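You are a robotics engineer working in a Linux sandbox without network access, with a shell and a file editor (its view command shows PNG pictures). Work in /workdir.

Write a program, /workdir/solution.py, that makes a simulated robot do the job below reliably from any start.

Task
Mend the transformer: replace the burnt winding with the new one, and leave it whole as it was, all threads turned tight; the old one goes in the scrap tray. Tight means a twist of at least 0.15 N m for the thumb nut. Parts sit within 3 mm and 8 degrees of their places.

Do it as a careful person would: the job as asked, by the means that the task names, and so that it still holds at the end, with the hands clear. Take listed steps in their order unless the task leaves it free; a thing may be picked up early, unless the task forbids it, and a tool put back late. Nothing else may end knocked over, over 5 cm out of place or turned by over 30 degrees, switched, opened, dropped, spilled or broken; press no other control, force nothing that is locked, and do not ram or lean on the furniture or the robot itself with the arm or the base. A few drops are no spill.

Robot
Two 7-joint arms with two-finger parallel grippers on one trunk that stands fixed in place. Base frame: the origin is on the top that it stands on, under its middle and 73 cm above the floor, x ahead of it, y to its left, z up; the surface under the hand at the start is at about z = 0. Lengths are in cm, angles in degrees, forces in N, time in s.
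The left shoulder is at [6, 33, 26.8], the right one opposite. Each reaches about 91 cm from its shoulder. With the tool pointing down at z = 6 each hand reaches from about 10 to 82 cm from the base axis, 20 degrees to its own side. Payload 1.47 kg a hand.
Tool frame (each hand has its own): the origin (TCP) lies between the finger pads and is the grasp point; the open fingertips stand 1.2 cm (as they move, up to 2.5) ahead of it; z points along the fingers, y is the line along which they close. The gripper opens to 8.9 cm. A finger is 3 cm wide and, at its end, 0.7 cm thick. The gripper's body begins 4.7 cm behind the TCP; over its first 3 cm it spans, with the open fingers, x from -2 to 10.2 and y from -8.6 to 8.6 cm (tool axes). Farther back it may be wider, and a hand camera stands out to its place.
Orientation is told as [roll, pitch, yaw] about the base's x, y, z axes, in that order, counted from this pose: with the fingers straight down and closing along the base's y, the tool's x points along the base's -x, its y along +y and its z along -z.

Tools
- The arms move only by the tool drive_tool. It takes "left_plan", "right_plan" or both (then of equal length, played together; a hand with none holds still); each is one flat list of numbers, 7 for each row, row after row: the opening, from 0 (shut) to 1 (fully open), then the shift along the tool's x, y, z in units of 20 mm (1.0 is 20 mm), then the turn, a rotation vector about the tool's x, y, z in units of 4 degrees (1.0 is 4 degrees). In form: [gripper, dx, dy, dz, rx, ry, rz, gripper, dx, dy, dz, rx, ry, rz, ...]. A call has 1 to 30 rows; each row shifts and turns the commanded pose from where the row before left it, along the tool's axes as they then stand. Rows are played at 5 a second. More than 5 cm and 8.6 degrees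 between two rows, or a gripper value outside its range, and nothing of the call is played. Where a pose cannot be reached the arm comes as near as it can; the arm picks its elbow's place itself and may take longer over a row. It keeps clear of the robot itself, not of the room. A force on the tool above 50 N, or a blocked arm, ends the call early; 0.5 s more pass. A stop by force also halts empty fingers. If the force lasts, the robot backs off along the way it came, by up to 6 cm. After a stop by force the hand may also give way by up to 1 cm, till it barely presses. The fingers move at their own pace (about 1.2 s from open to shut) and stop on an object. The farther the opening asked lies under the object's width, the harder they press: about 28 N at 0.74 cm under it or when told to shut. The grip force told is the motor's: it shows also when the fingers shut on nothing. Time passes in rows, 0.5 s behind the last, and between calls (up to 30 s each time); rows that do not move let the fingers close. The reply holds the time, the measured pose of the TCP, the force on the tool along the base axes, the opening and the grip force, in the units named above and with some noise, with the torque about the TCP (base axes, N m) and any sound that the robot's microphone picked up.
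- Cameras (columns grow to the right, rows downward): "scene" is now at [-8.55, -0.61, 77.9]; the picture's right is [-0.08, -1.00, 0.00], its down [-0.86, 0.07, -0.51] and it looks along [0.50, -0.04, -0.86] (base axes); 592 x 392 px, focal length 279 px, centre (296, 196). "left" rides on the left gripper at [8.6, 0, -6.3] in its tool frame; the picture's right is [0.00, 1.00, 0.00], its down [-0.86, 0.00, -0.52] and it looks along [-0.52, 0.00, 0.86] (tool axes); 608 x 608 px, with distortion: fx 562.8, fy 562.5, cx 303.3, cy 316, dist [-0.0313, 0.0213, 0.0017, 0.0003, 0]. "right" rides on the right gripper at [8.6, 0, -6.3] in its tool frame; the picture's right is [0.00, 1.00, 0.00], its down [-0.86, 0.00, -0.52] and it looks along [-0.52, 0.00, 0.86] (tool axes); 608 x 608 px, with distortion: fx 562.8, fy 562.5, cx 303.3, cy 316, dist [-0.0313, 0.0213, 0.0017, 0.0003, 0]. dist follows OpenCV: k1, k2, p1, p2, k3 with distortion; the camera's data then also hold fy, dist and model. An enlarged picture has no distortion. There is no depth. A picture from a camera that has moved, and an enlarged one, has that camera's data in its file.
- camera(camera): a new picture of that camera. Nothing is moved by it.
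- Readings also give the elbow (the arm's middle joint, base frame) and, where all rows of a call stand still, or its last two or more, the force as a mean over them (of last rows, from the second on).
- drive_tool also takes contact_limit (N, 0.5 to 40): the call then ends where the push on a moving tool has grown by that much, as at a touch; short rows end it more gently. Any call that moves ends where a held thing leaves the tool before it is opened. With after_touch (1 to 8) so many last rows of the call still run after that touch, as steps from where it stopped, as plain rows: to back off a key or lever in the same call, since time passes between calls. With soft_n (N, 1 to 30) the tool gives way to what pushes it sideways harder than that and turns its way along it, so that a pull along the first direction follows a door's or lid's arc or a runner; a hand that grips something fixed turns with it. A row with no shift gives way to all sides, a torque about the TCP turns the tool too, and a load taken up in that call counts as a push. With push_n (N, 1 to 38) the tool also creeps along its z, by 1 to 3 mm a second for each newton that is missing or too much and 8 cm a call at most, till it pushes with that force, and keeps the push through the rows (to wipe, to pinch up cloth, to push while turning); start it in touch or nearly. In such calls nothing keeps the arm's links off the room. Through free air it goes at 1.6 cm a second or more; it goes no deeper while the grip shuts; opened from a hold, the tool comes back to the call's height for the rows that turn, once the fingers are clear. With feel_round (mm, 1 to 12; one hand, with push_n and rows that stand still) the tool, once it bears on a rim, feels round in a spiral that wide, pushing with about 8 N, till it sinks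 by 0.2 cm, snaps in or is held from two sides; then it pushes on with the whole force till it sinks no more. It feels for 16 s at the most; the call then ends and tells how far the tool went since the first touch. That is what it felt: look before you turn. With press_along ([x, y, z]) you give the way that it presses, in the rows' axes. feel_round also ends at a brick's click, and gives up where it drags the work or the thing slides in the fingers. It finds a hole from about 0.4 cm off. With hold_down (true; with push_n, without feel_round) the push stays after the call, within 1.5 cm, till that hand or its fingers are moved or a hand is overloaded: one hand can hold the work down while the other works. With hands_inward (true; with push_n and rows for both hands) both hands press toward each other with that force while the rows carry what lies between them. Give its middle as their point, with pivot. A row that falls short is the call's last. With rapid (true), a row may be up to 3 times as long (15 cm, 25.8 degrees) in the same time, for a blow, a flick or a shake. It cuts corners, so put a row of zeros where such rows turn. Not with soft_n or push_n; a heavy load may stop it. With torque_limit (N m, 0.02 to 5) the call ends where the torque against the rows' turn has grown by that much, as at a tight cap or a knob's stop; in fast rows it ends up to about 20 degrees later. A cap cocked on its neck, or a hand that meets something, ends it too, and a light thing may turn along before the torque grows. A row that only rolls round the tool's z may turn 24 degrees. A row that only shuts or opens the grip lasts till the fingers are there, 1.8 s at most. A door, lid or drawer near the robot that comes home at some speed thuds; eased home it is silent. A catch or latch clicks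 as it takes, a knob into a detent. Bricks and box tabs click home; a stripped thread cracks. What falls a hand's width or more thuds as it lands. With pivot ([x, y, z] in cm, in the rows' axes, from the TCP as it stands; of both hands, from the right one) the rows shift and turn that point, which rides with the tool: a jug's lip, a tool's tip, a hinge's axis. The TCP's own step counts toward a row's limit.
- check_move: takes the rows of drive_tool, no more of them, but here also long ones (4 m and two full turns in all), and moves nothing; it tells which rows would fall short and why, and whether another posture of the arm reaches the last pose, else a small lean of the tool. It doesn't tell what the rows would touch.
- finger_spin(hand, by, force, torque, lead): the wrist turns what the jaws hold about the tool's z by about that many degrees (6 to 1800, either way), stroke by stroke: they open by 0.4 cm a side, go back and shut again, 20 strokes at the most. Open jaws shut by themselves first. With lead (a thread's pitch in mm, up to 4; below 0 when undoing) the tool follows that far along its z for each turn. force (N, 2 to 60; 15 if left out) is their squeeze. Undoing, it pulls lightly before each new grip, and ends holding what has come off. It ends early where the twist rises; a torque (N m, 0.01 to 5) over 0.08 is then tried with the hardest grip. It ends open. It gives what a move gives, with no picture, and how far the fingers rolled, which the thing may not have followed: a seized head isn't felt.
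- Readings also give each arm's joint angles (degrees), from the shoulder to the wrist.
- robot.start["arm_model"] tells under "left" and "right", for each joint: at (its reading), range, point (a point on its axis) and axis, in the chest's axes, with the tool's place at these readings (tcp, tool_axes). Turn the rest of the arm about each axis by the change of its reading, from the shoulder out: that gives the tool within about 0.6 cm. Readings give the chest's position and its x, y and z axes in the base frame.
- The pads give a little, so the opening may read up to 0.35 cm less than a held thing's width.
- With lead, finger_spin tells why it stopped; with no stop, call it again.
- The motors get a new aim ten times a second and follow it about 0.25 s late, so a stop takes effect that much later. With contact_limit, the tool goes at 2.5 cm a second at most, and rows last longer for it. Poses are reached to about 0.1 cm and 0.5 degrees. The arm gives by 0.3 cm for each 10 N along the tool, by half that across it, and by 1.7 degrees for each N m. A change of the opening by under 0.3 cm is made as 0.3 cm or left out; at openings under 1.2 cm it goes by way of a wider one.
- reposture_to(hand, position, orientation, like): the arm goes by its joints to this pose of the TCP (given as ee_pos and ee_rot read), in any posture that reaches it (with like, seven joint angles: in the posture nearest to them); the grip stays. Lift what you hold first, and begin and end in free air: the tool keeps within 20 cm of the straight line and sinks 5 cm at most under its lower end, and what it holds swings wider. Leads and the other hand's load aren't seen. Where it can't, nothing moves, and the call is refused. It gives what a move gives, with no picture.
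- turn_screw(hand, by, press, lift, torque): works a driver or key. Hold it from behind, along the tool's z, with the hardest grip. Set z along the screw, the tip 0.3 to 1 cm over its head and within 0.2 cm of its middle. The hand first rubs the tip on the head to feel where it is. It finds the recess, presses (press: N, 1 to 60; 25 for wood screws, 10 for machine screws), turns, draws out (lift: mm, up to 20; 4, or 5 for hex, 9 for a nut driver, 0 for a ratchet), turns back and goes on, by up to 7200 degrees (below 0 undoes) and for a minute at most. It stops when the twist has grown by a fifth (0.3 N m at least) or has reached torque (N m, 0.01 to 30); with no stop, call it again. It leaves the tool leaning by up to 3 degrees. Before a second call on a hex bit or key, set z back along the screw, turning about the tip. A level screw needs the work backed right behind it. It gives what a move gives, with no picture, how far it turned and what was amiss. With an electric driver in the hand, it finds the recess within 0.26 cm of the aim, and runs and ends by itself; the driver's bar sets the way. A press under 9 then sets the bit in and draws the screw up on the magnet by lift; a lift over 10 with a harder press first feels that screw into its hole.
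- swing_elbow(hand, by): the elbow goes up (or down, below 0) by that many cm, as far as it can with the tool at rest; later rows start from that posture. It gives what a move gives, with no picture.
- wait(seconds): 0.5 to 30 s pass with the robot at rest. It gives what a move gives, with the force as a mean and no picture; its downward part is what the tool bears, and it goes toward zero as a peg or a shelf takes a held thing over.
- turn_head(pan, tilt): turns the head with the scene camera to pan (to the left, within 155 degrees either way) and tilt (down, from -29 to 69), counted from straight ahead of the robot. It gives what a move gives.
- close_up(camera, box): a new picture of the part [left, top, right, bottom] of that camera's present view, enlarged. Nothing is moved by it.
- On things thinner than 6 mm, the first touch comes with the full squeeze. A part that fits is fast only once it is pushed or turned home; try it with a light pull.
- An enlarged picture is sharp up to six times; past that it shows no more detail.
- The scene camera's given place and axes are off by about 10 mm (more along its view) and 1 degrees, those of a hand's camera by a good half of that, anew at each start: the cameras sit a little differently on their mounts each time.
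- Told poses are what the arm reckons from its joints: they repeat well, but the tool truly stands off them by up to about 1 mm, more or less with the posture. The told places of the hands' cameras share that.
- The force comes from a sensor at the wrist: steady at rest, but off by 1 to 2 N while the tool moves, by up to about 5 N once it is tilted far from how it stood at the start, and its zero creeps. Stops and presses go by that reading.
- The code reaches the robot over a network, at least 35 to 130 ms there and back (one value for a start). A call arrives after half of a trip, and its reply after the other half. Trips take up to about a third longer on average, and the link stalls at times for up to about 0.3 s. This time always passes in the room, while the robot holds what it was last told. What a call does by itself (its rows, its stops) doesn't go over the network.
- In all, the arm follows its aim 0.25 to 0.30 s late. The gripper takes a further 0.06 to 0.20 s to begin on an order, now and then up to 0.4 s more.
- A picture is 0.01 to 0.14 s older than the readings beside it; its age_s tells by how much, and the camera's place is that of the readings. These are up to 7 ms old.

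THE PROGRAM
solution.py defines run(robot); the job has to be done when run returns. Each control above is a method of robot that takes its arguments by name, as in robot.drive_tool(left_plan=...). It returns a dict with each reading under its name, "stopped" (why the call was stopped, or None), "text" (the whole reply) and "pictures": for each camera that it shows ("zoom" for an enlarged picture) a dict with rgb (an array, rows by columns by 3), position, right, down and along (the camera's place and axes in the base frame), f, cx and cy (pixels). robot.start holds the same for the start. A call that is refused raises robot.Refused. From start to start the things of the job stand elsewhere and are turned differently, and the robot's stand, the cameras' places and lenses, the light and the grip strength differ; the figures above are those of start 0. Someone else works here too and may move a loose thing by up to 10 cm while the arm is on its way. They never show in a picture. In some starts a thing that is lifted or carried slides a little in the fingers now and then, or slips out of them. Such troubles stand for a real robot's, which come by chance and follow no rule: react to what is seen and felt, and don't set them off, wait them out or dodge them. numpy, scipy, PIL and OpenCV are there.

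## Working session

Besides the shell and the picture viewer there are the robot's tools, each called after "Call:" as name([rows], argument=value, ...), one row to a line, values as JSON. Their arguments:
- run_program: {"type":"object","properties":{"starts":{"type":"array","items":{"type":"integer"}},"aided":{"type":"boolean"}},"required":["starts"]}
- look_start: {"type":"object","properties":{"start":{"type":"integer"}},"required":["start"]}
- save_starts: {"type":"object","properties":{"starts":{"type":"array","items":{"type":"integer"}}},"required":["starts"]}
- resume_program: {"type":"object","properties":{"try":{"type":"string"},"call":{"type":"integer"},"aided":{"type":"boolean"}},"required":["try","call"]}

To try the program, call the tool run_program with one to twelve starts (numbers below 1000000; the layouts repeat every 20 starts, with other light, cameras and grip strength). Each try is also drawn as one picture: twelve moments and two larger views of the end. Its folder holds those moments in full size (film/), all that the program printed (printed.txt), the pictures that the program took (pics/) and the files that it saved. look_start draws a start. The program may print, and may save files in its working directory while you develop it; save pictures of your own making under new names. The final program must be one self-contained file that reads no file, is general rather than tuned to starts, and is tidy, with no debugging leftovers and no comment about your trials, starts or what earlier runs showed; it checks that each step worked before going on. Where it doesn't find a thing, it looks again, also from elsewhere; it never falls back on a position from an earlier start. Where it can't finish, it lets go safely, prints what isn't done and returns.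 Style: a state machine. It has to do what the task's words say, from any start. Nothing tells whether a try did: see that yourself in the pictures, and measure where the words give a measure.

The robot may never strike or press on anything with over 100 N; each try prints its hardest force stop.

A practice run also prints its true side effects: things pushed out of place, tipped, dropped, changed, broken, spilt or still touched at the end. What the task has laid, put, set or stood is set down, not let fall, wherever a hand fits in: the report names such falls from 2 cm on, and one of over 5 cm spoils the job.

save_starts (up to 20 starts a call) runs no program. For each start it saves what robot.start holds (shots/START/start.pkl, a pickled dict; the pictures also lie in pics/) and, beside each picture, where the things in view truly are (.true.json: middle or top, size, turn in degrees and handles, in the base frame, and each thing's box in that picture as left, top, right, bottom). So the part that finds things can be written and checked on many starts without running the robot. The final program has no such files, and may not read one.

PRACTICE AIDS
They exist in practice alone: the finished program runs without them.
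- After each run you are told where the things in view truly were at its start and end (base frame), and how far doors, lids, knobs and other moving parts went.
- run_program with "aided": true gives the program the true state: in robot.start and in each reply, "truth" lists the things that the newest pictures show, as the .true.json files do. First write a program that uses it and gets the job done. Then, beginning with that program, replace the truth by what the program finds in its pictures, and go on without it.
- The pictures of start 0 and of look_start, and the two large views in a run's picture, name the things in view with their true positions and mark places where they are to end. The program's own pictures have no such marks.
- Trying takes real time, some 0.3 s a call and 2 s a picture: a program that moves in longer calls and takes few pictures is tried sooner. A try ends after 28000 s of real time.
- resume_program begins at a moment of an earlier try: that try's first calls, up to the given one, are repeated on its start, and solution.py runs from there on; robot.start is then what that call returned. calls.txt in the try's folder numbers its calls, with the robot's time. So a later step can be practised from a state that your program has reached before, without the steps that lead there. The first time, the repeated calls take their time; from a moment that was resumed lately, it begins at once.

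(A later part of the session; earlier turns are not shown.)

```bash
cd /workdir; grep -nE '^(==|!!|@@)|# (best|candidates|grip|touch)' runs/028_start19/log.txt | cut -c1-250 | sed -n 8,150p
```

```text
56:== search new winding call=46 real=66
57:   # candidates new winding 1.0s [0.89, 0.89, 0.37, 0.36] ['new winding mid=[25.31,-15.14,1.70] yaw=174.9 lean=0.0 TRUE [25.3, -15.1, 1.7] yaw=-50.0 tilt=0 err=[0.01,-0.04,0.00]']
71:   # candidates new winding 1.3s [0.86, 0.85, 0.34, 0.33] ['new winding mid=[25.35,-15.20,1.70] yaw=167.3 lean=0.0 TRUE [25.3, -15.1, 1.7] yaw=-50.0 tilt=0 err=[0.05,-0.10,0.00]']
72:== unscrew second thumb nut call=58 real=82
94:   # best 0.0s [20.87,8.93,12.40] [115.47,-0.00,0.00] w 2.55 play 1.3 cost 0 wrist 135 room 1.63
150:== set_down second thumb nut call=131 real=135
152:   # best 0.5s [21.01,19.01,2.79] [-105.02,-0.31,-0.25] w 2.55 play 1.3 cost 27 wrist -1 room 2.00
155:   # grip True [0.95, 0.48] in_hand [0.02,-0.05,3.01] tilt [1.14,-0.16] second thumb nut mid=[20.98,19.05,5.06] yaw=-15.0 lean=1.4 TRUE [20.9, 19.0, 5.0] yaw=-180.0 tilt=0 err=[0.08,0.05,0.06]
158:   # touch second thumb nut above 0.04
161:== unscrew first thumb nut call=138 real=143
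183:   # best 0.1s [20.85,-2.97,12.42] [108.69,-0.00,0.00] w 2.55 play 1.3 cost 0 wrist 135 room 1.63
240:== set_down first thumb nut call=212 real=194
242:   # best 0.3s [9.01,9.00,2.79] [-104.83,-0.11,-0.19] w 2.55 play 1.3 cost 26 wrist 11 room 2.00
243:@@ drop ('first thumb nut', False)
248:!! setback the first thumb nut slipped out
249:== recover first thumb nut call=217 real=197
252:== search first thumb nut call=219 real=198
266:   # candidates first thumb nut 1.7s [0.82, 0.82, 0.82, 0.74, 0.74, 0.74] ['first thumb nut mid=[7.79,14.73,0.70] yaw=-140.7 lean=180.0 TRUE [7.8, 14.8, 0.7] yaw=-172.0 tilt=180 err=[-0.01,-0.07,0.00]']
280:   # candidates first thumb nut 22.0s [0.79, 0.79, 0.78, 0.78, 0.78, 0.78] ['first thumb nut mid=[7.81,14.74,0.70] yaw=153.9 lean=180.0 TRUE [7.8, 14.8, 0.7] yaw=-172.0 tilt=180 err=[0.01,-0.06,0.00]']
281:== pick first thumb nut call=243 real=239
283:   # best 1.9s [7.81,14.74,2.64] [18.88,-0.00,0.00] w 2.55 play 1.3 cost 26 wrist -111 room 2.00
292:== set_down first thumb nut call=251 real=251
301:   # best 6.6s [15.00,21.00,2.64] [-0.08,-0.02,0.01] w 2.55 play 1.3 cost 717 wrist -99 room 2.00
304:   # grip True [0.77, 0.79] in_hand [-0.01,0.05,1.22] tilt [-0.11,-0.05] first thumb nut mid=[15.05,21.05,5.28] yaw=89.6 lean=179.7 TRUE [15.0, 21.0, 5.3] yaw=168.0 tilt=180 err=[0.05,0.05,-0.02]
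307:   # touch first thumb nut above 0.01
310:== search first thumb nut call=265 real=271
320:   # candidates first thumb nut 0.8s [0.84, 0.84, 0.84, 0.75, 0.75, 0.74] ['first thumb nut mid=[14.96,20.97,0.70] yaw=-171.9 lean=180.0 TRUE [14.9, 21.0, 0.7] yaw=168.0 tilt=180 err=[0.06,-0.03,0.00]']
321:== pick first thumb nut call=274 real=277
323:   # best 1.9s [14.96,20.97,2.64] [173.09,-0.00,-0.00] w 2.55 play 1.3 cost 26 wrist 87 room 2.00
332:== set_down first thumb nut call=282 real=284
334:   # best 8.3s [25.00,33.00,2.64] [-105.08,0.05,-0.02] w 2.55 play 1.3 cost 672 wrist -1 room 2.00
337:   # grip True [0.74, 0.77] in_hand [0.09,-0.06,1.21] tilt [-0.18,0.02] first thumb nut mid=[24.95,33.09,5.28] yaw=-15.2 lean=179.5 TRUE [24.9, 33.1, 5.3] yaw=-110.0 tilt=179 err=[0.05,-0.01,-0.02]
340:   # touch first thumb nut above 0.03
343:== search first thumb nut call=289 real=300
355:   # candidates first thumb nut 17.6s [0.82, 0.82, 0.82, 0.82, 0.82, 0.82] ['first thumb nut mid=[25.01,32.95,0.70] yaw=-174.5 lean=180.0']
356:== pick first thumb nut call=299 real=327
360:   # best 2.1s [25.01,32.95,2.64] [-114.50,-0.00,-0.00] w 2.55 play 1.3 cost 26 wrist 8 room 2.00
369:== set_down first thumb nut call=309 real=339
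371:   # best 10.7s [23.00,33.00,2.64] [-105.09,0.11,0.03] w 2.55 play 1.3 cost 680 wrist 1 room 2.00
374:   # grip True [0.78, 0.8] in_hand [0.00,-0.06,1.26] tilt [-0.73,-0.19] first thumb nut mid=[22.95,33.08,5.30] yaw=-15.3 lean=179.4 TRUE [22.9, 33.1, 5.3] yaw=-100.0 tilt=179 err=[0.05,-0.02,-0.00]
377:   # touch first thumb nut above 0.01
380:== search first thumb nut call=316 real=360
392:   # candidates first thumb nut 13.6s [0.83, 0.83, 0.83, 0.83, 0.82, 0.82] ['first thumb nut mid=[23.13,32.90,0.70] yaw=61.9 lean=180.0 TRUE [23.0, 33.0, 0.7] yaw=-100.0 tilt=180 err=[0.13,-0.10,0.00]']
393:== pick first thumb nut call=326 real=383
439:!! setback no way to the place for the first thumb nut
440:== recover first thumb nut call=371 real=410
451:== pick first thumb nut call=381 real=418
453:   # best 2.0s [22.85,31.71,2.65] [-103.10,60.00,0.00] w 2.55 play 1.3 cost 112 wrist -1 room 1.29
462:== set_down first thumb nut call=389 real=427
476:   # best 10.5s [31.21,28.52,2.99] [14.92,-18.02,0.00] w 2.55 play 1.3 cost 500 wrist -127 room 2.00
479:   # grip True [0.77, 0.76] in_hand [-0.39,0.03,1.76] tilt [-60.37,-0.06] first thumb nut mid=[32.71,28.96,5.86] yaw=104.8 lean=101.6 TRUE [32.6, 29.0, 5.9] yaw=28.0 tilt=102 err=[0.11,-0.04,-0.04]
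482:   # touch first thumb nut above -0.02
486:== search first thumb nut call=409 real=453
500:   # candidates first thumb nut 19.9s [0.69, 0.69, 0.58, 0.42, 0.41, 0.4] ['first thumb nut mid=[32.53,28.77,1.27] yaw=105.5 lean=90.0 TRUE [32.4, 28.9, 1.3] yaw=106.0 tilt=90 err=[0.13,-0.13,-0.03]']
501:== pick first thumb nut call=421 real=484
507:   # best 1.8s [32.73,28.83,3.16] [-164.52,-0.00,0.00] w 2.55 play 1.3 cost 19 wrist 51 room 2.00
516:== set_down first thumb nut call=433 real=499
524:   # best 16.0s [25.00,33.00,3.16] [-105.13,0.06,0.00] w 2.55 play 1.3 cost 372 wrist -1 room 2.00
527:   # grip True [0.9, 0.47] in_hand [-0.89,-0.04,1.89] tilt [89.95,0.03] first thumb nut mid=[24.85,32.84,5.83] yaw=-15.0 lean=90.0 TRUE [24.8, 32.9, 5.9] yaw=164.0 tilt=90 err=[0.05,-0.06,-0.07]
530:   # touch first thumb nut above 0.01
533:== search first thumb nut call=446 real=529
545:   # candidates first thumb nut 1.2s [0.81, 0.81, 0.81, 0.69, 0.68, 0.68] ['first thumb nut mid=[24.50,32.90,1.27] yaw=164.8 lean=90.0 TRUE [24.4, 33.0, 1.3] yaw=165.0 tilt=90 err=[0.10,-0.10,-0.03]']
546:== pick first thumb nut call=456 real=538
552:   # best 0.9s [24.27,32.06,3.12] [-105.17,30.00,0.00] w 2.55 play 1.3 cost 67 wrist -1 room 2.00
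561:== set_down first thumb nut call=468 real=547
563:   # best 0.3s [24.72,31.97,3.12] [-105.07,30.03,-0.00] w 2.55 play 1.3 cost 413 wrist -1 room 2.00
566:   # grip True [0.9, 0.41] in_hand [-0.84,-0.05,1.80] tilt [60.11,-0.16] first thumb nut mid=[24.89,32.83,5.77] yaw=-14.7 lean=89.8 TRUE [24.9, 32.9, 5.9] yaw=166.0 tilt=90 err=[-0.01,-0.07,-0.13]
569:   # touch first thumb nut above -0.11
573:== search first thumb nut call=476 real=552
587:   # candidates first thumb nut 1.6s [0.76, 0.76, 0.75, 0.67, 0.67, 0.67] ['first thumb nut mid=[25.27,32.76,1.27] yaw=165.0 lean=90.0 TRUE [25.1, 32.8, 1.3] yaw=165.0 tilt=90 err=[0.17,-0.04,-0.03]']
588:== pick first thumb nut call=488 real=562
594:   # best 0.9s [25.05,31.92,3.12] [-104.99,30.00,0.00] w 2.55 play 1.3 cost 67 wrist -1 room 2.00
603:== set_down first thumb nut call=500 real=571
605:   # best 0.4s [24.72,31.97,3.12] [-105.07,30.04,0.00] w 2.55 play 1.3 cost 413 wrist -1 room 2.00
608:   # grip True [0.88, 0.37] in_hand [-0.89,-0.06,1.84] tilt [59.84,0.47] first thumb nut mid=[24.92,32.77,5.67] yaw=-15.6 lean=90.1 TRUE [24.9, 32.8, 5.8] yaw=164.0 tilt=90 err=[0.02,-0.03,-0.13]
611:   # touch first thumb nut above -0.15
615:== search first thumb nut call=508 real=577
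629:   # candidates first thumb nut 1.6s [0.76, 0.75, 0.75, 0.67, 0.66, 0.65] ['first thumb nut mid=[25.10,32.83,1.27] yaw=163.6 lean=90.0 TRUE [25.0, 32.9, 1.3] yaw=165.0 tilt=90 err=[0.10,-0.07,-0.03]']
630:== pick first thumb nut call=520 real=587
636:   # best 0.9s [24.86,31.99,3.12] [-106.38,30.00,0.00] w 2.55 play 1.3 cost 67 wrist 0 room 2.00
645:!! setback the first thumb nut slipped out
646:== recover first thumb nut call=532 real=596
650:== search first thumb nut call=535 real=597
664:   # candidates first thumb nut 1.7s [0.77, 0.77, 0.63, 0.41, 0.35, 0.33] ['first thumb nut mid=[28.16,17.59,1.27] yaw=-26.5 lean=90.0 TRUE [28.1, 17.7, 1.3] yaw=154.0 tilt=90 err=[0.06,-0.11,-0.03]']
678:   # candidates first thumb nut 16.0s [0.66, 0.65, 0.65, 0.65, 0.55, 0.55] ['first thumb nut mid=[28.17,17.71,1.27] yaw=-26.6 lean=90.0 TRUE [28.1, 17.7, 1.3] yaw=154.0 tilt=90 err=[0.07,0.01,-0.03]']
679:== pick first thumb nut call=559 real=633
681:   # best 1.1s [28.08,17.53,3.41] [-116.65,-0.00,0.00] w 2.55 play 1.3 cost 26 wrist 3 room 0.61
690:== set_down first thumb nut call=567 real=643
698:   # best 11.7s [51.00,-33.00,3.41] [119.92,0.10,0.00] w 2.55 play 1.3 cost 431 wrist 60 room 0.84
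702:   # grip True [0.74, 0.76] in_hand [0.87,-0.03,2.38] tilt [-87.98,-0.05] first thumb nut mid=[50.99,-33.12,5.71] yaw=-150.0 lean=88.1 TRUE [51.0, -33.1, 5.7] yaw=32.0 tilt=88 err=[-0.01,-0.02,0.01]
705:   # touch first thumb nut above -0.03
708:== search first thumb nut call=581 real=668
721:   # candidates first thumb nut 14.2s [0.72, 0.69, 0.57, 0.45, 0.45, 0.45] ['first thumb nut mid=[51.09,-33.36,1.27] yaw=-150.0 lean=90.0 TRUE [51.2, -33.2, 1.3] yaw=30.0 tilt=90 err=[-0.11,-0.16,-0.03]']
722:== pick first thumb nut call=593 real=690
724:   # best 1.4s [50.99,-33.19,3.16] [120.00,-0.00,0.00] w 2.55 play 1.3 cost 19 wrist 60 room 2.00
734:== set_down first thumb nut call=602 real=700
736:   # best 0.4s [49.00,-39.00,3.16] [164.92,0.10,-0.00] w 2.55 play 1.3 cost 365 wrist 7 room 2.00
739:   # grip True [0.72, 0.76] in_hand [0.85,-0.07,1.90] tilt [-89.85,-0.15] first thumb nut mid=[49.12,-38.96,5.85] yaw=-105.0 lean=90.0 TRUE [49.2, -39.0, 5.9] yaw=75.0 tilt=90 err=[-0.08,0.04,-0.05]
742:   # touch first thumb nut above -0.09
745:== search first thumb nut call=609 real=706
758:   # candidates first thumb nut 12.9s [0.65, 0.65, 0.62, 0.47, 0.46, 0.44] ['first thumb nut mid=[49.19,-39.20,1.27] yaw=-104.3 lean=90.0 TRUE [49.3, -39.1, 1.3] yaw=75.0 tilt=90 err=[-0.11,-0.10,-0.03]']
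759:== pick first thumb nut call=621 real=726
761:   # best 0.7s [47.36,-38.74,2.96] [165.69,45.00,0.00] w 2.55 play 1.3 cost 121 wrist 6 room 2.00
770:!! setback the first thumb nut slipped out
771:== recover first thumb nut call=629 real=735
775:== search first thumb nut call=632 real=736
784:   # candidates first thumb nut 0.9s [0.91, 0.91, 0.91, 0.62, 0.62, 0.61] ['first thumb nut mid=[48.72,-38.95,0.94] yaw=-31.7 lean=12.1 TRUE [48.7, -38.9, 0.7] yaw=121.0 tilt=0 err=[0.02,-0.05,0.24]']
785:== pick first thumb nut call=640 real=742
787:   # best 0.3s [48.46,-39.37,3.23] [148.25,-0.00,-12.15] w 2.55 play 1.3 cost 44 wrist 23 room 2.00
796:== set_down first thumb nut call=648 real=747
842:   # best 6.9s [17.01,-11.02,3.04] [-75.08,0.68,-0.17] w 2.55 play 1.3 cost 37 wrist -42 room 1.93
846:   # grip True [0.53, 0.39, 0.49] in_hand [0.00,-0.01,3.17] tilt [2.01,-0.52] first thumb nut mid=[16.97,-10.91,5.05] yaw=15.2 lean=1.4 TRUE [17.0, -10.9, 5.0] yaw=-102.0 tilt=12 err=[-0.03,-0.01,0.05]
849:   # touch first thumb nut above 0.21
852:== pick clamp bar call=700 real=779
854:!! setback no way to the place for the clamp bar
855:== recover clamp bar call=701 real=779
872:== pick clamp bar call=717 real=789
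874:   # best 0.0s [20.76,2.97,11.26] [-90.08,-0.00,0.00] w 2.00 play 1.3 cost 0 wrist -22 room 2.00
884:== set_down clamp bar call=725 real=795
886:   # best 0.2s [9.00,12.99,2.65] [-90.03,0.39,-0.00] w 2.00 play 1.3 cost 30 wrist -4 room 2.00
889:   # grip True [0.85] in_hand [-0.04,-0.05,3.02] tilt [0.43,-0.07] clamp bar mid=[8.97,12.99,4.63] yaw=-90.0 lean=0.3 TRUE [8.9, 13.0, 4.8] yaw=-90.0 tilt=0 err=[0.07,-0.01,-0.17]
891:@@ drop ('clamp bar', False)
896:!! setback the clamp bar slipped out
897:== recover clamp bar call=733 real=799
900:== search clamp bar call=735 real=800
914:   # candidates clamp bar 5.2s [0.84, 0.84, 0.83, 0.82, 0.82, 0.82] ['clamp bar mid=[9.05,13.00,0.50] yaw=92.5 lean=0.0 TRUE [9.1, 13.1, 0.5] yaw=-87.0 tilt=0 err=[-0.05,-0.10,0.00]']
915:== pick upper core call=747 real=813
917:   # best 0.0s [20.78,2.93,9.79] [-90.06,-0.00,0.00] w 1.80 play 1.3 cost 0 wrist -22 room 2.00
926:@@ drop ('upper core', False)
931:!! setback the upper core slipped out
932:== recover upper core call=758 real=821
935:== search upper core call=760 real=822
949:   # candidates upper core 0.5s [0.82, 0.82] ['upper core mid=[20.72,2.91,6.74] yaw=-89.3 lean=1.0 TRUE [20.7, 3.0, 6.8] yaw=-90.0 tilt=0 err=[0.02,-0.09,-0.06]']
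950:== pick upper core call=772 real=831
952:   # best 0.0s [20.77,2.94,9.79] [-90.08,-0.00,0.00] w 1.80 play 1.3 cost 0 wrist -22 room 2.00
962:== set_down upper core call=780 real=838
964:   # best 0.3s [27.01,19.01,4.80] [-90.02,-0.42,-0.32] w 1.80 play 1.3 cost 38 wrist -22 room 1.98
967:   # grip True [0.83] in_hand [-0.02,-0.00,4.82] tilt [-0.88,-0.50] upper core mid=[27.04,19.04,6.32] yaw=-90.3 lean=0.5 TRUE [27.0, 19.1, 6.3] yaw=-90.0 tilt=1 err=[0.04,-0.06,0.02]
970:   # touch upper core above 0.05
973:== pick collar call=787 real=843
975:   # best 0.1s [20.75,0.76,8.38] [-90.02,-0.00,0.00] w 4.80 play 1.3 cost 0 wrist -24 room 2.00
985:== set_down collar call=795 real=849
987:   # best 0.3s [30.99,-29.00,2.44] [-179.93,0.31,-0.06] w 4.80 play 1.3 cost 46 wrist 9 room 2.00
```

```bash
cd /workdir; grep -n -B32 -A60 -m1 '^!!' runs/028_start7/log.txt | sed -E 's/ M=\[[^]]*\]//' | cut -c1-260
```

```text
52-45 D {right: 19} t=85.0 p=[27.92,-37.76,34.38] r=[0.0,8.0,-73.2] F=[0.5,-0.2,0.0] w=8.88 g=0.0 J=[55,-68,-34,132,-26,107,-76] 
53-46 camera v013_search
54-   # candidates scrap tray 1.4s [0.75, 0.49] ['scrap tray mid=[24.01,-38.73,1.16] yaw=90.2 lean=0.4 TRUE [24.0, -38.7, 1.3] yaw=-90.0 tilt=0 err=[0.01,-0.03,-0.14]']
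55-== search new winding call=46 real=78
56-   # candidates new winding 0.7s [0.9, 0.9, 0.47, 0.46] ['new winding mid=[-0.63,-14.87,1.70] yaw=74.6 lean=0.0 TRUE [-0.7, -15.0, 1.7] yaw=103.0 tilt=0 err=[0.07,0.13,0.00]']
57-47 check_move {right: 26}  every row is in reach
58-48 D {right: 26} t=93.0 p=[-4.35,-13.08,34.42] r=[0.0,7.9,56.2] F=[0.3,-0.2,-0.4] w=8.88 g=0.0 J=[120,-46,-6,135,3,95,-120] 
59-49 camera v014_search
60-50 check_move {right: 19}  every row is in reach
61-51 D {right: 19} t=97.6 p=[-5.43,-9.46,34.45] r=[0.1,7.8,-23.4] F=[0.2,-0.4,0.0] w=8.88 g=0.0 J=[94,-49,10,137,14,86,-56] 
62-52 camera v015_search
63-53 check_move {right: 21}  right hand would fall short: row 6, 7, 8, 9, 10, 11, 12, 13, 14, 15, 16, 17 (row 6: the arm would meet the robot's body; short by 0.1 cm and 3.0 degrees; another posture of the arm reaches the last pose)
64-54 check_move {right: 30}  right hand would fall short: row 6, 7, 8, 9, 10, 11, 12, 13, 14, 15, 16, 17, 18, 19, 20, 21, 22, 23, 24, 25, 26 (row 6: the arm would meet the robot's body; short by 0.1 cm and 3.0 degrees; another posture of the arm reaches the l
65-   # confirm True [0.75] transformer mid=[15.89,-7.03,5.30] yaw=-90.3 lean=0.1 TRUE [15.8, -7.0, 5.3] yaw=-90.0 tilt=0 err=[0.09,-0.03,0.00]
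66-   # candidates new winding 0.6s [0.84, 0.84, 0.37, 0.37] ['new winding mid=[-0.71,-14.95,1.70] yaw=-89.6 lean=0.0 TRUE [-0.7, -15.0, 1.7] yaw=103.0 tilt=0 err=[-0.01,0.05,0.00]']
67-== unscrew second thumb nut call=54 real=86
68-55 check_move {right: 15}  every row is in reach
69-56 check_move {right: 15}  right hand would fall short: row 4, 5, 6, 7, 8, 9, 10 (row 4: the arm would meet the robot's body; short by 0.4 cm and 0.0 degrees; another posture of the arm reaches the last pose)
70-57 check_move {right: 15}  right hand would fall short: row 4, 5, 6, 7, 8, 9, 10 (row 4: the arm would meet the robot's body; short by 1.3 cm and 1.0 degrees; another posture of the arm reaches the last pose)
71-58 check_move {right: 15}  right hand would fall short: row 4, 5, 6, 7, 8, 9, 10 (row 4: the arm would meet the robot's body; short by 2.0 cm and 3.0 degrees; another posture of the arm reaches the last pose)
72-59 check_move {right: 15}  right hand would fall short: row 4, 5, 6, 7, 8, 9, 10, 11, 12 (row 4: the arm would meet the robot's body; short by 1.0 cm and 2.0 degrees; another posture of the arm reaches the last pose)
73-60 check_move {right: 17}  right hand would fall short: row 4, 5, 6, 7, 8, 9, 10, 11, 12, 13, 14 (row 4: the arm would meet the robot's body; short by 0.5 cm and 1.0 degrees; another posture of the arm reaches the last pose)
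74-61 check_move {right: 19}  right hand would fall short: row 5, 6, 7, 8, 9, 10, 11, 12, 13, 14, 15, 16 (row 5: the arm would meet the robot's body; short by 1.9 cm and 6.0 degrees; another posture of the arm reaches the last pose)
75-62 check_move {right: 22}  right hand would fall short: row 5, 6, 7, 8, 9, 10, 11, 12, 13, 14, 15, 16, 17, 18 (row 5: the arm would meet the robot's body; short by 1.4 cm and 5.0 degrees; another posture of the arm reaches the last pose)
76-63 check_move {right: 24}  right hand would fall short: row 5, 6, 7, 8, 9, 10, 11, 12, 13, 14, 15, 16, 17, 18, 19, 20, 21 (row 5: the arm would meet the robot's body; short by 0.9 cm and 4.0 degrees; another posture of the arm reaches the last pose)
77-64 check_move {right: 27}  right hand would fall short: row 5, 6, 7, 8, 9, 10, 11, 12, 13, 14, 15, 16, 17, 18, 19, 20, 21, 22 (row 5: the arm would meet the robot's body; short by 1.1 cm and 6.0 degrees; another posture of the arm reaches the last pose)
78-65 check_move {right: 30}  right hand would fall short: row 5, 6, 7, 8, 9, 10, 11, 12, 13, 14, 15, 16, 17, 18, 19, 20, 21, 22, 23, 24, 25 (row 5: the arm would meet the robot's body; short by 0.6 cm and 4.0 degrees; another posture of the arm reaches the la
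79-66 check_move {right: 30}  right hand would fall short: row 5, 6, 7, 8, 9, 10, 11, 12, 13, 14, 15, 16, 17, 18, 19, 20, 21, 22, 23, 24, 25, 26, 27, 28, 29, 30 (row 5: the arm would meet the robot's body; short by 0.8 cm and 5.0 degrees; another posture of th
80-67 check_move {right: 30}  right hand would fall short: row 5, 6, 7, 8, 9, 10, 11, 12, 13, 14, 15, 16, 17, 18, 19, 20, 21, 22, 23, 24, 25, 26, 27, 28, 29, 30 (row 5: the arm would meet the robot's body; short by 1.1 cm and 8.0 degrees; another posture of th
81-68 check_move {right: 30}  right hand would fall short: row 4, 5, 6, 7, 8, 9, 10, 11, 12, 13, 14, 15, 16, 17, 18, 19, 20, 21, 22, 23, 24, 25, 26, 27, 28, 29, 30 (row 4: the arm would meet the robot's body; short by 0.3 cm and 2.0 degrees; another posture of
82-69 check_move {right: 30}  right hand would fall short: row 4, 5, 6, 7, 8, 9, 10, 11, 12, 13, 14, 15, 16, 17, 18, 19, 20, 21, 22, 23, 24, 25, 26, 27, 28, 29, 30 (row 4: the arm would meet the robot's body; short by 0.4 cm and 4.0 degrees; another posture of
83-70 check_move {right: 30}  right hand would fall short: row 4, 5, 6, 7, 8, 9, 10, 11, 12, 13, 14, 15, 16, 17, 18, 19, 20, 21, 22, 23, 24 (row 4: the arm would meet the robot's body; short by 0.6 cm and 5.0 degrees; another posture of the arm reaches the las
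84:!! setback no room to turn the second thumb nut
85-== recover second thumb nut call=70 real=94
86-71 D {right: 2} t=102.6 p=[-5.44,-9.46,34.97] r=[0.1,7.8,-23.4] F=[0.5,-0.2,-0.1] w=8.88 g=0.1 J=[94,-48,10,136,14,87,-56] 
87-72 D {right: 1} t=103.4 p=[-5.45,-9.47,37.01] r=[0.1,7.9,-23.5] F=[0.1,-0.3,-0.4] w=8.88 g=0.0 J=[94,-47,10,132,13,90,-55] 
88-73 D {right: 1} t=104.2 p=[-5.46,-9.47,37.01] r=[0.1,7.8,-23.4] F=[0.1,-0.4,-0.4] w=8.88 g=0.1 J=[94,-47,10,132,13,90,-55] 
89-74 reposture_to {hand: right, position: [26.0, -16.0, 36.0], orientation: [0.0, 12.000000000000004, -90.0], like: [40.36453657309736, 0.0, 0.0, 95.0, 0.0, 90.0, -49.635463426902675]} t=106.2 p=[26.09,-16.0,36.01] r=[-0.4,12.0,-90.2] F=[0.1,-0.3,-0.3] w=8.88
90-75 check_move {right: 23}  every row is in reach
91-76 D {right: 23} t=111.5 p=[13.04,-7.76,34.31] r=[0.0,7.7,13.8] F=[0.3,-0.4,-0.1] w=8.88 g=0.0 J=[69,-38,0,131,6,92,-125] 
92-77 camera v016_recover
93-78 check_move {right: 19}  every row is in reach
94-79 D {right: 19} t=116.1 p=[14.72,-4.24,34.35] r=[0.2,7.8,-66.0] F=[0.6,-0.4,-0.3] w=8.88 g=0.1 J=[47,-41,14,133,16,83,-57] 
95-80 camera v017_recover
96-81 check_move {right: 21}  every row is in reach
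97-82 D {right: 21} t=121.1 p=[18.7,-5.77,34.42] r=[-0.1,8.0,-155.7] F=[0.2,0.0,-0.3] w=8.88 g=0.0 J=[19,-50,31,133,21,85,17] 
98-83 camera v018_recover
99-84 check_move {right: 19}  every row is in reach
100-85 D {right: 19} t=125.7 p=[17.58,-9.45,34.41] r=[-0.1,7.9,123.9] F=[0.4,-0.1,-0.1] w=8.88 g=0.1 J=[-5,-63,39,128,28,103,80] 
101-86 camera v019_recover
102-== unscrew second thumb nut call=86 real=102
103-87 check_move {right: 30}  every row is in reach
104-88 check_move {right: 30}  every row is in reach
105-89 check_move {right: 30}  every row is in reach
106-90 check_move {right: 30}  every row is in reach
107-91 check_move {right: 30}  every row is in reach
108-92 check_move {right: 30}  every row is in reach
109-93 check_move {right: 26}  every row is in reach
110-94 check_move {right: 23}  every row is in reach
111-95 check_move {right: 21}  every row is in reach
112-96 check_move {right: 19}  every row is in reach
113-97 check_move {right: 17}  every row is in reach
114-98 check_move {right: 15}  every row is in reach
115-99 check_move {right: 12}  every row is in reach
116-100 check_move {right: 12}  every row is in reach
117-101 check_move {right: 12}  every row is in reach
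118-102 check_move {right: 12}  every row is in reach
119-   # span (-60, 120)
120-103 check_move {right: 14}  every row is in reach
121-   # best 0.0s [15.92,-1.02,12.41] [132.76,-0.00,0.00] w 2.55 play 1.3 cost 0 wrist 120 room 1.63
122-104 D {right: 12} t=131.2 p=[15.98,-1.07,14.76] r=[0.1,0.1,132.8] F=[0.3,0.0,-0.3] w=3.84 g=0.0 J=[-4,-60,68,146,56,77,75] 
123-105 camera v020_unscrew
124-   # confirm True [0.81] transformer mid=[15.81,-6.90,5.30] yaw=-90.1 lean=0.3 TRUE [15.8, -7.0, 5.3] yaw=-90.0 tilt=0 err=[0.01,0.10,0.00]
125-   # seated [0.81, 0.92] second thumb nut mid=[15.81,-0.87,10.29] yaw=-90.1 lean=0.3 TRUE [15.8, -1.0, 10.3] yaw=-90.0 tilt=0 err=[0.01,0.13,-0.01]
126-106 D {right: 2} t=132.6 p=[15.82,-0.89,14.77] r=[0.1,0.1,132.8] F=[0.4,-0.3,-0.3] w=3.84 g=0.1 J=[-4,-60,68,146,56,77,76] 
127-107 D {right: 5, contact_limit: 6} t=134.2 p=[15.8,-0.84,12.33] r=[0.1,0.1,132.8] F=[0.2,-0.4,-0.4] w=3.84 g=0.0 J=[-5,-60,72,147,59,73,75] 
128-108 finger_spin {hand: right, by: -45, force: 45, torque: 0.8, lead: -1.0} t=140.6 p=[15.8,-0.92,12.35] r=[0.1,0.2,177.9] F=[0.1,-0.2,-0.4] w=3.84 g=0.0 J=[5,-41,67,150,45,58,41] fingers rolled: -45.0 | strokes: 1
129-109 D {right: 1} t=141.4 p=[15.8,-0.91,12.35] r=[0.1,0.2,177.9] F=[0.1,-0.2,-0.4] w=3.84 g=0.1 J=[5,-41,67,150,45,58,41] 
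130-110 D {right: 2} t=142.4 p=[15.76,-1.0,12.39] r=[0.0,0.3,132.5] F=[-0.1,-0.3,-0.4] w=3.84 g=0.0 J=[0,-50,70,149,52,65,80] 
131-111 D {right: 2} t=143.4 p=[15.75,-0.86,12.38] r=[0.1,-0.3,133.2] F=[0.1,-0.3,-0.8] w=3.84 g=0.1 J=[0,-49,70,148,52,65,79] 
132-112 D {right: 1} t=144.8 p=[15.73,-0.84,12.35] r=[0.3,-0.2,133.2] F=[-2.3,-1.9,0.1] w=2.59 g=28.0 J=[0,-49,70,148,52,65,79] 
133-113 D {right: 8} t=147.2 p=[15.97,-1.06,12.38] r=[0.0,-0.1,-47.0] F=[5.2,-6.4,2.6] w=2.59 g=28.4 J=[28,-23,45,152,22,47,-78] 
134-114 D {right: 1} t=148.8 p=[15.97,-1.06,12.38] r=[0.0,-0.1,-47.0] F=[0.2,0.0,-0.3] w=3.87 g=0.0 J=[28,-23,45,152,22,47,-78] 
135-115 D {right: 8} t=151.0 p=[15.83,-0.86,12.36] r=[0.1,-0.1,132.9] F=[0.4,-0.1,-0.2] w=3.87 g=0.0 J=[0,-49,71,148,52,65,80] 
136-116 D {right: 2} t=151.9 p=[15.81,-0.81,12.51] r=[0.1,-0.1,133.3] F=[0.5,-0.3,-0.1] w=3.87 g=0.1 J=[0,-49,70,148,52,65,80] 
137-117 D {right: 1} t=153.3 p=[15.77,-0.87,12.49] r=[0.3,-0.1,133.3] F=[-1.5,-2.1,0.4] w=2.59 g=27.6 J=[0,-49,70,148,52,65,80] 
138-118 D {right: 8} t=155.5 p=[15.93,-1.03,12.57] r=[-0.1,-0.3,-46.9] F=[2.8,-5.8,4.3] w=2.59 g=28.4 J=[29,-23,45,152,22,47,-77] 
139-119 D {right: 1} t=157.1 p=[15.93,-1.03,12.56] r=[0.0,-0.3,-46.9] F=[-0.1,0.2,0.0] w=3.87 g=0.1 J=[29,-23,45,152,22,47,-77] 
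140-120 D {right: 8} t=159.3 p=[15.84,-0.9,12.39] r=[0.0,-0.1,132.9] F=[0.1,-0.2,-1.1] w=3.87 g=0.1 J=[0,-50,70,149,52,65,80] 
141-121 D {right: 2} t=160.3 p=[15.83,-0.89,12.52] r=[0.0,-0.1,133.0] F=[0.4,-0.4,-0.6] w=3.87 g=0.2 J=[0,-50,70,148,52,65,80] 
142-122 D {right: 1} t=161.7 p=[15.72,-0.86,12.52] r=[0.0,-0.1,133.0] F=[-0.7,-0.4,-0.6] w=2.59 g=27.4 J=[0,-50,70,148,52,65,80] 
143-123 D {right: 8} t=163.9 p=[15.96,-1.07,12.54] r=[0.0,-0.2,-47.1] F=[0.9,-6.6,2.4] w=2.59 g=27.7 J=[30,-23,44,152,21,47,-77] 
144-124 D {right: 1} t=165.3 p=[15.97,-1.07,12.54] r=[-0.1,-0.1,-47.0] F=[-0.2,-0.6,-0.5] w=3.87 g=0.1 J=[30,-23,44,152,21,47,-77] 
```

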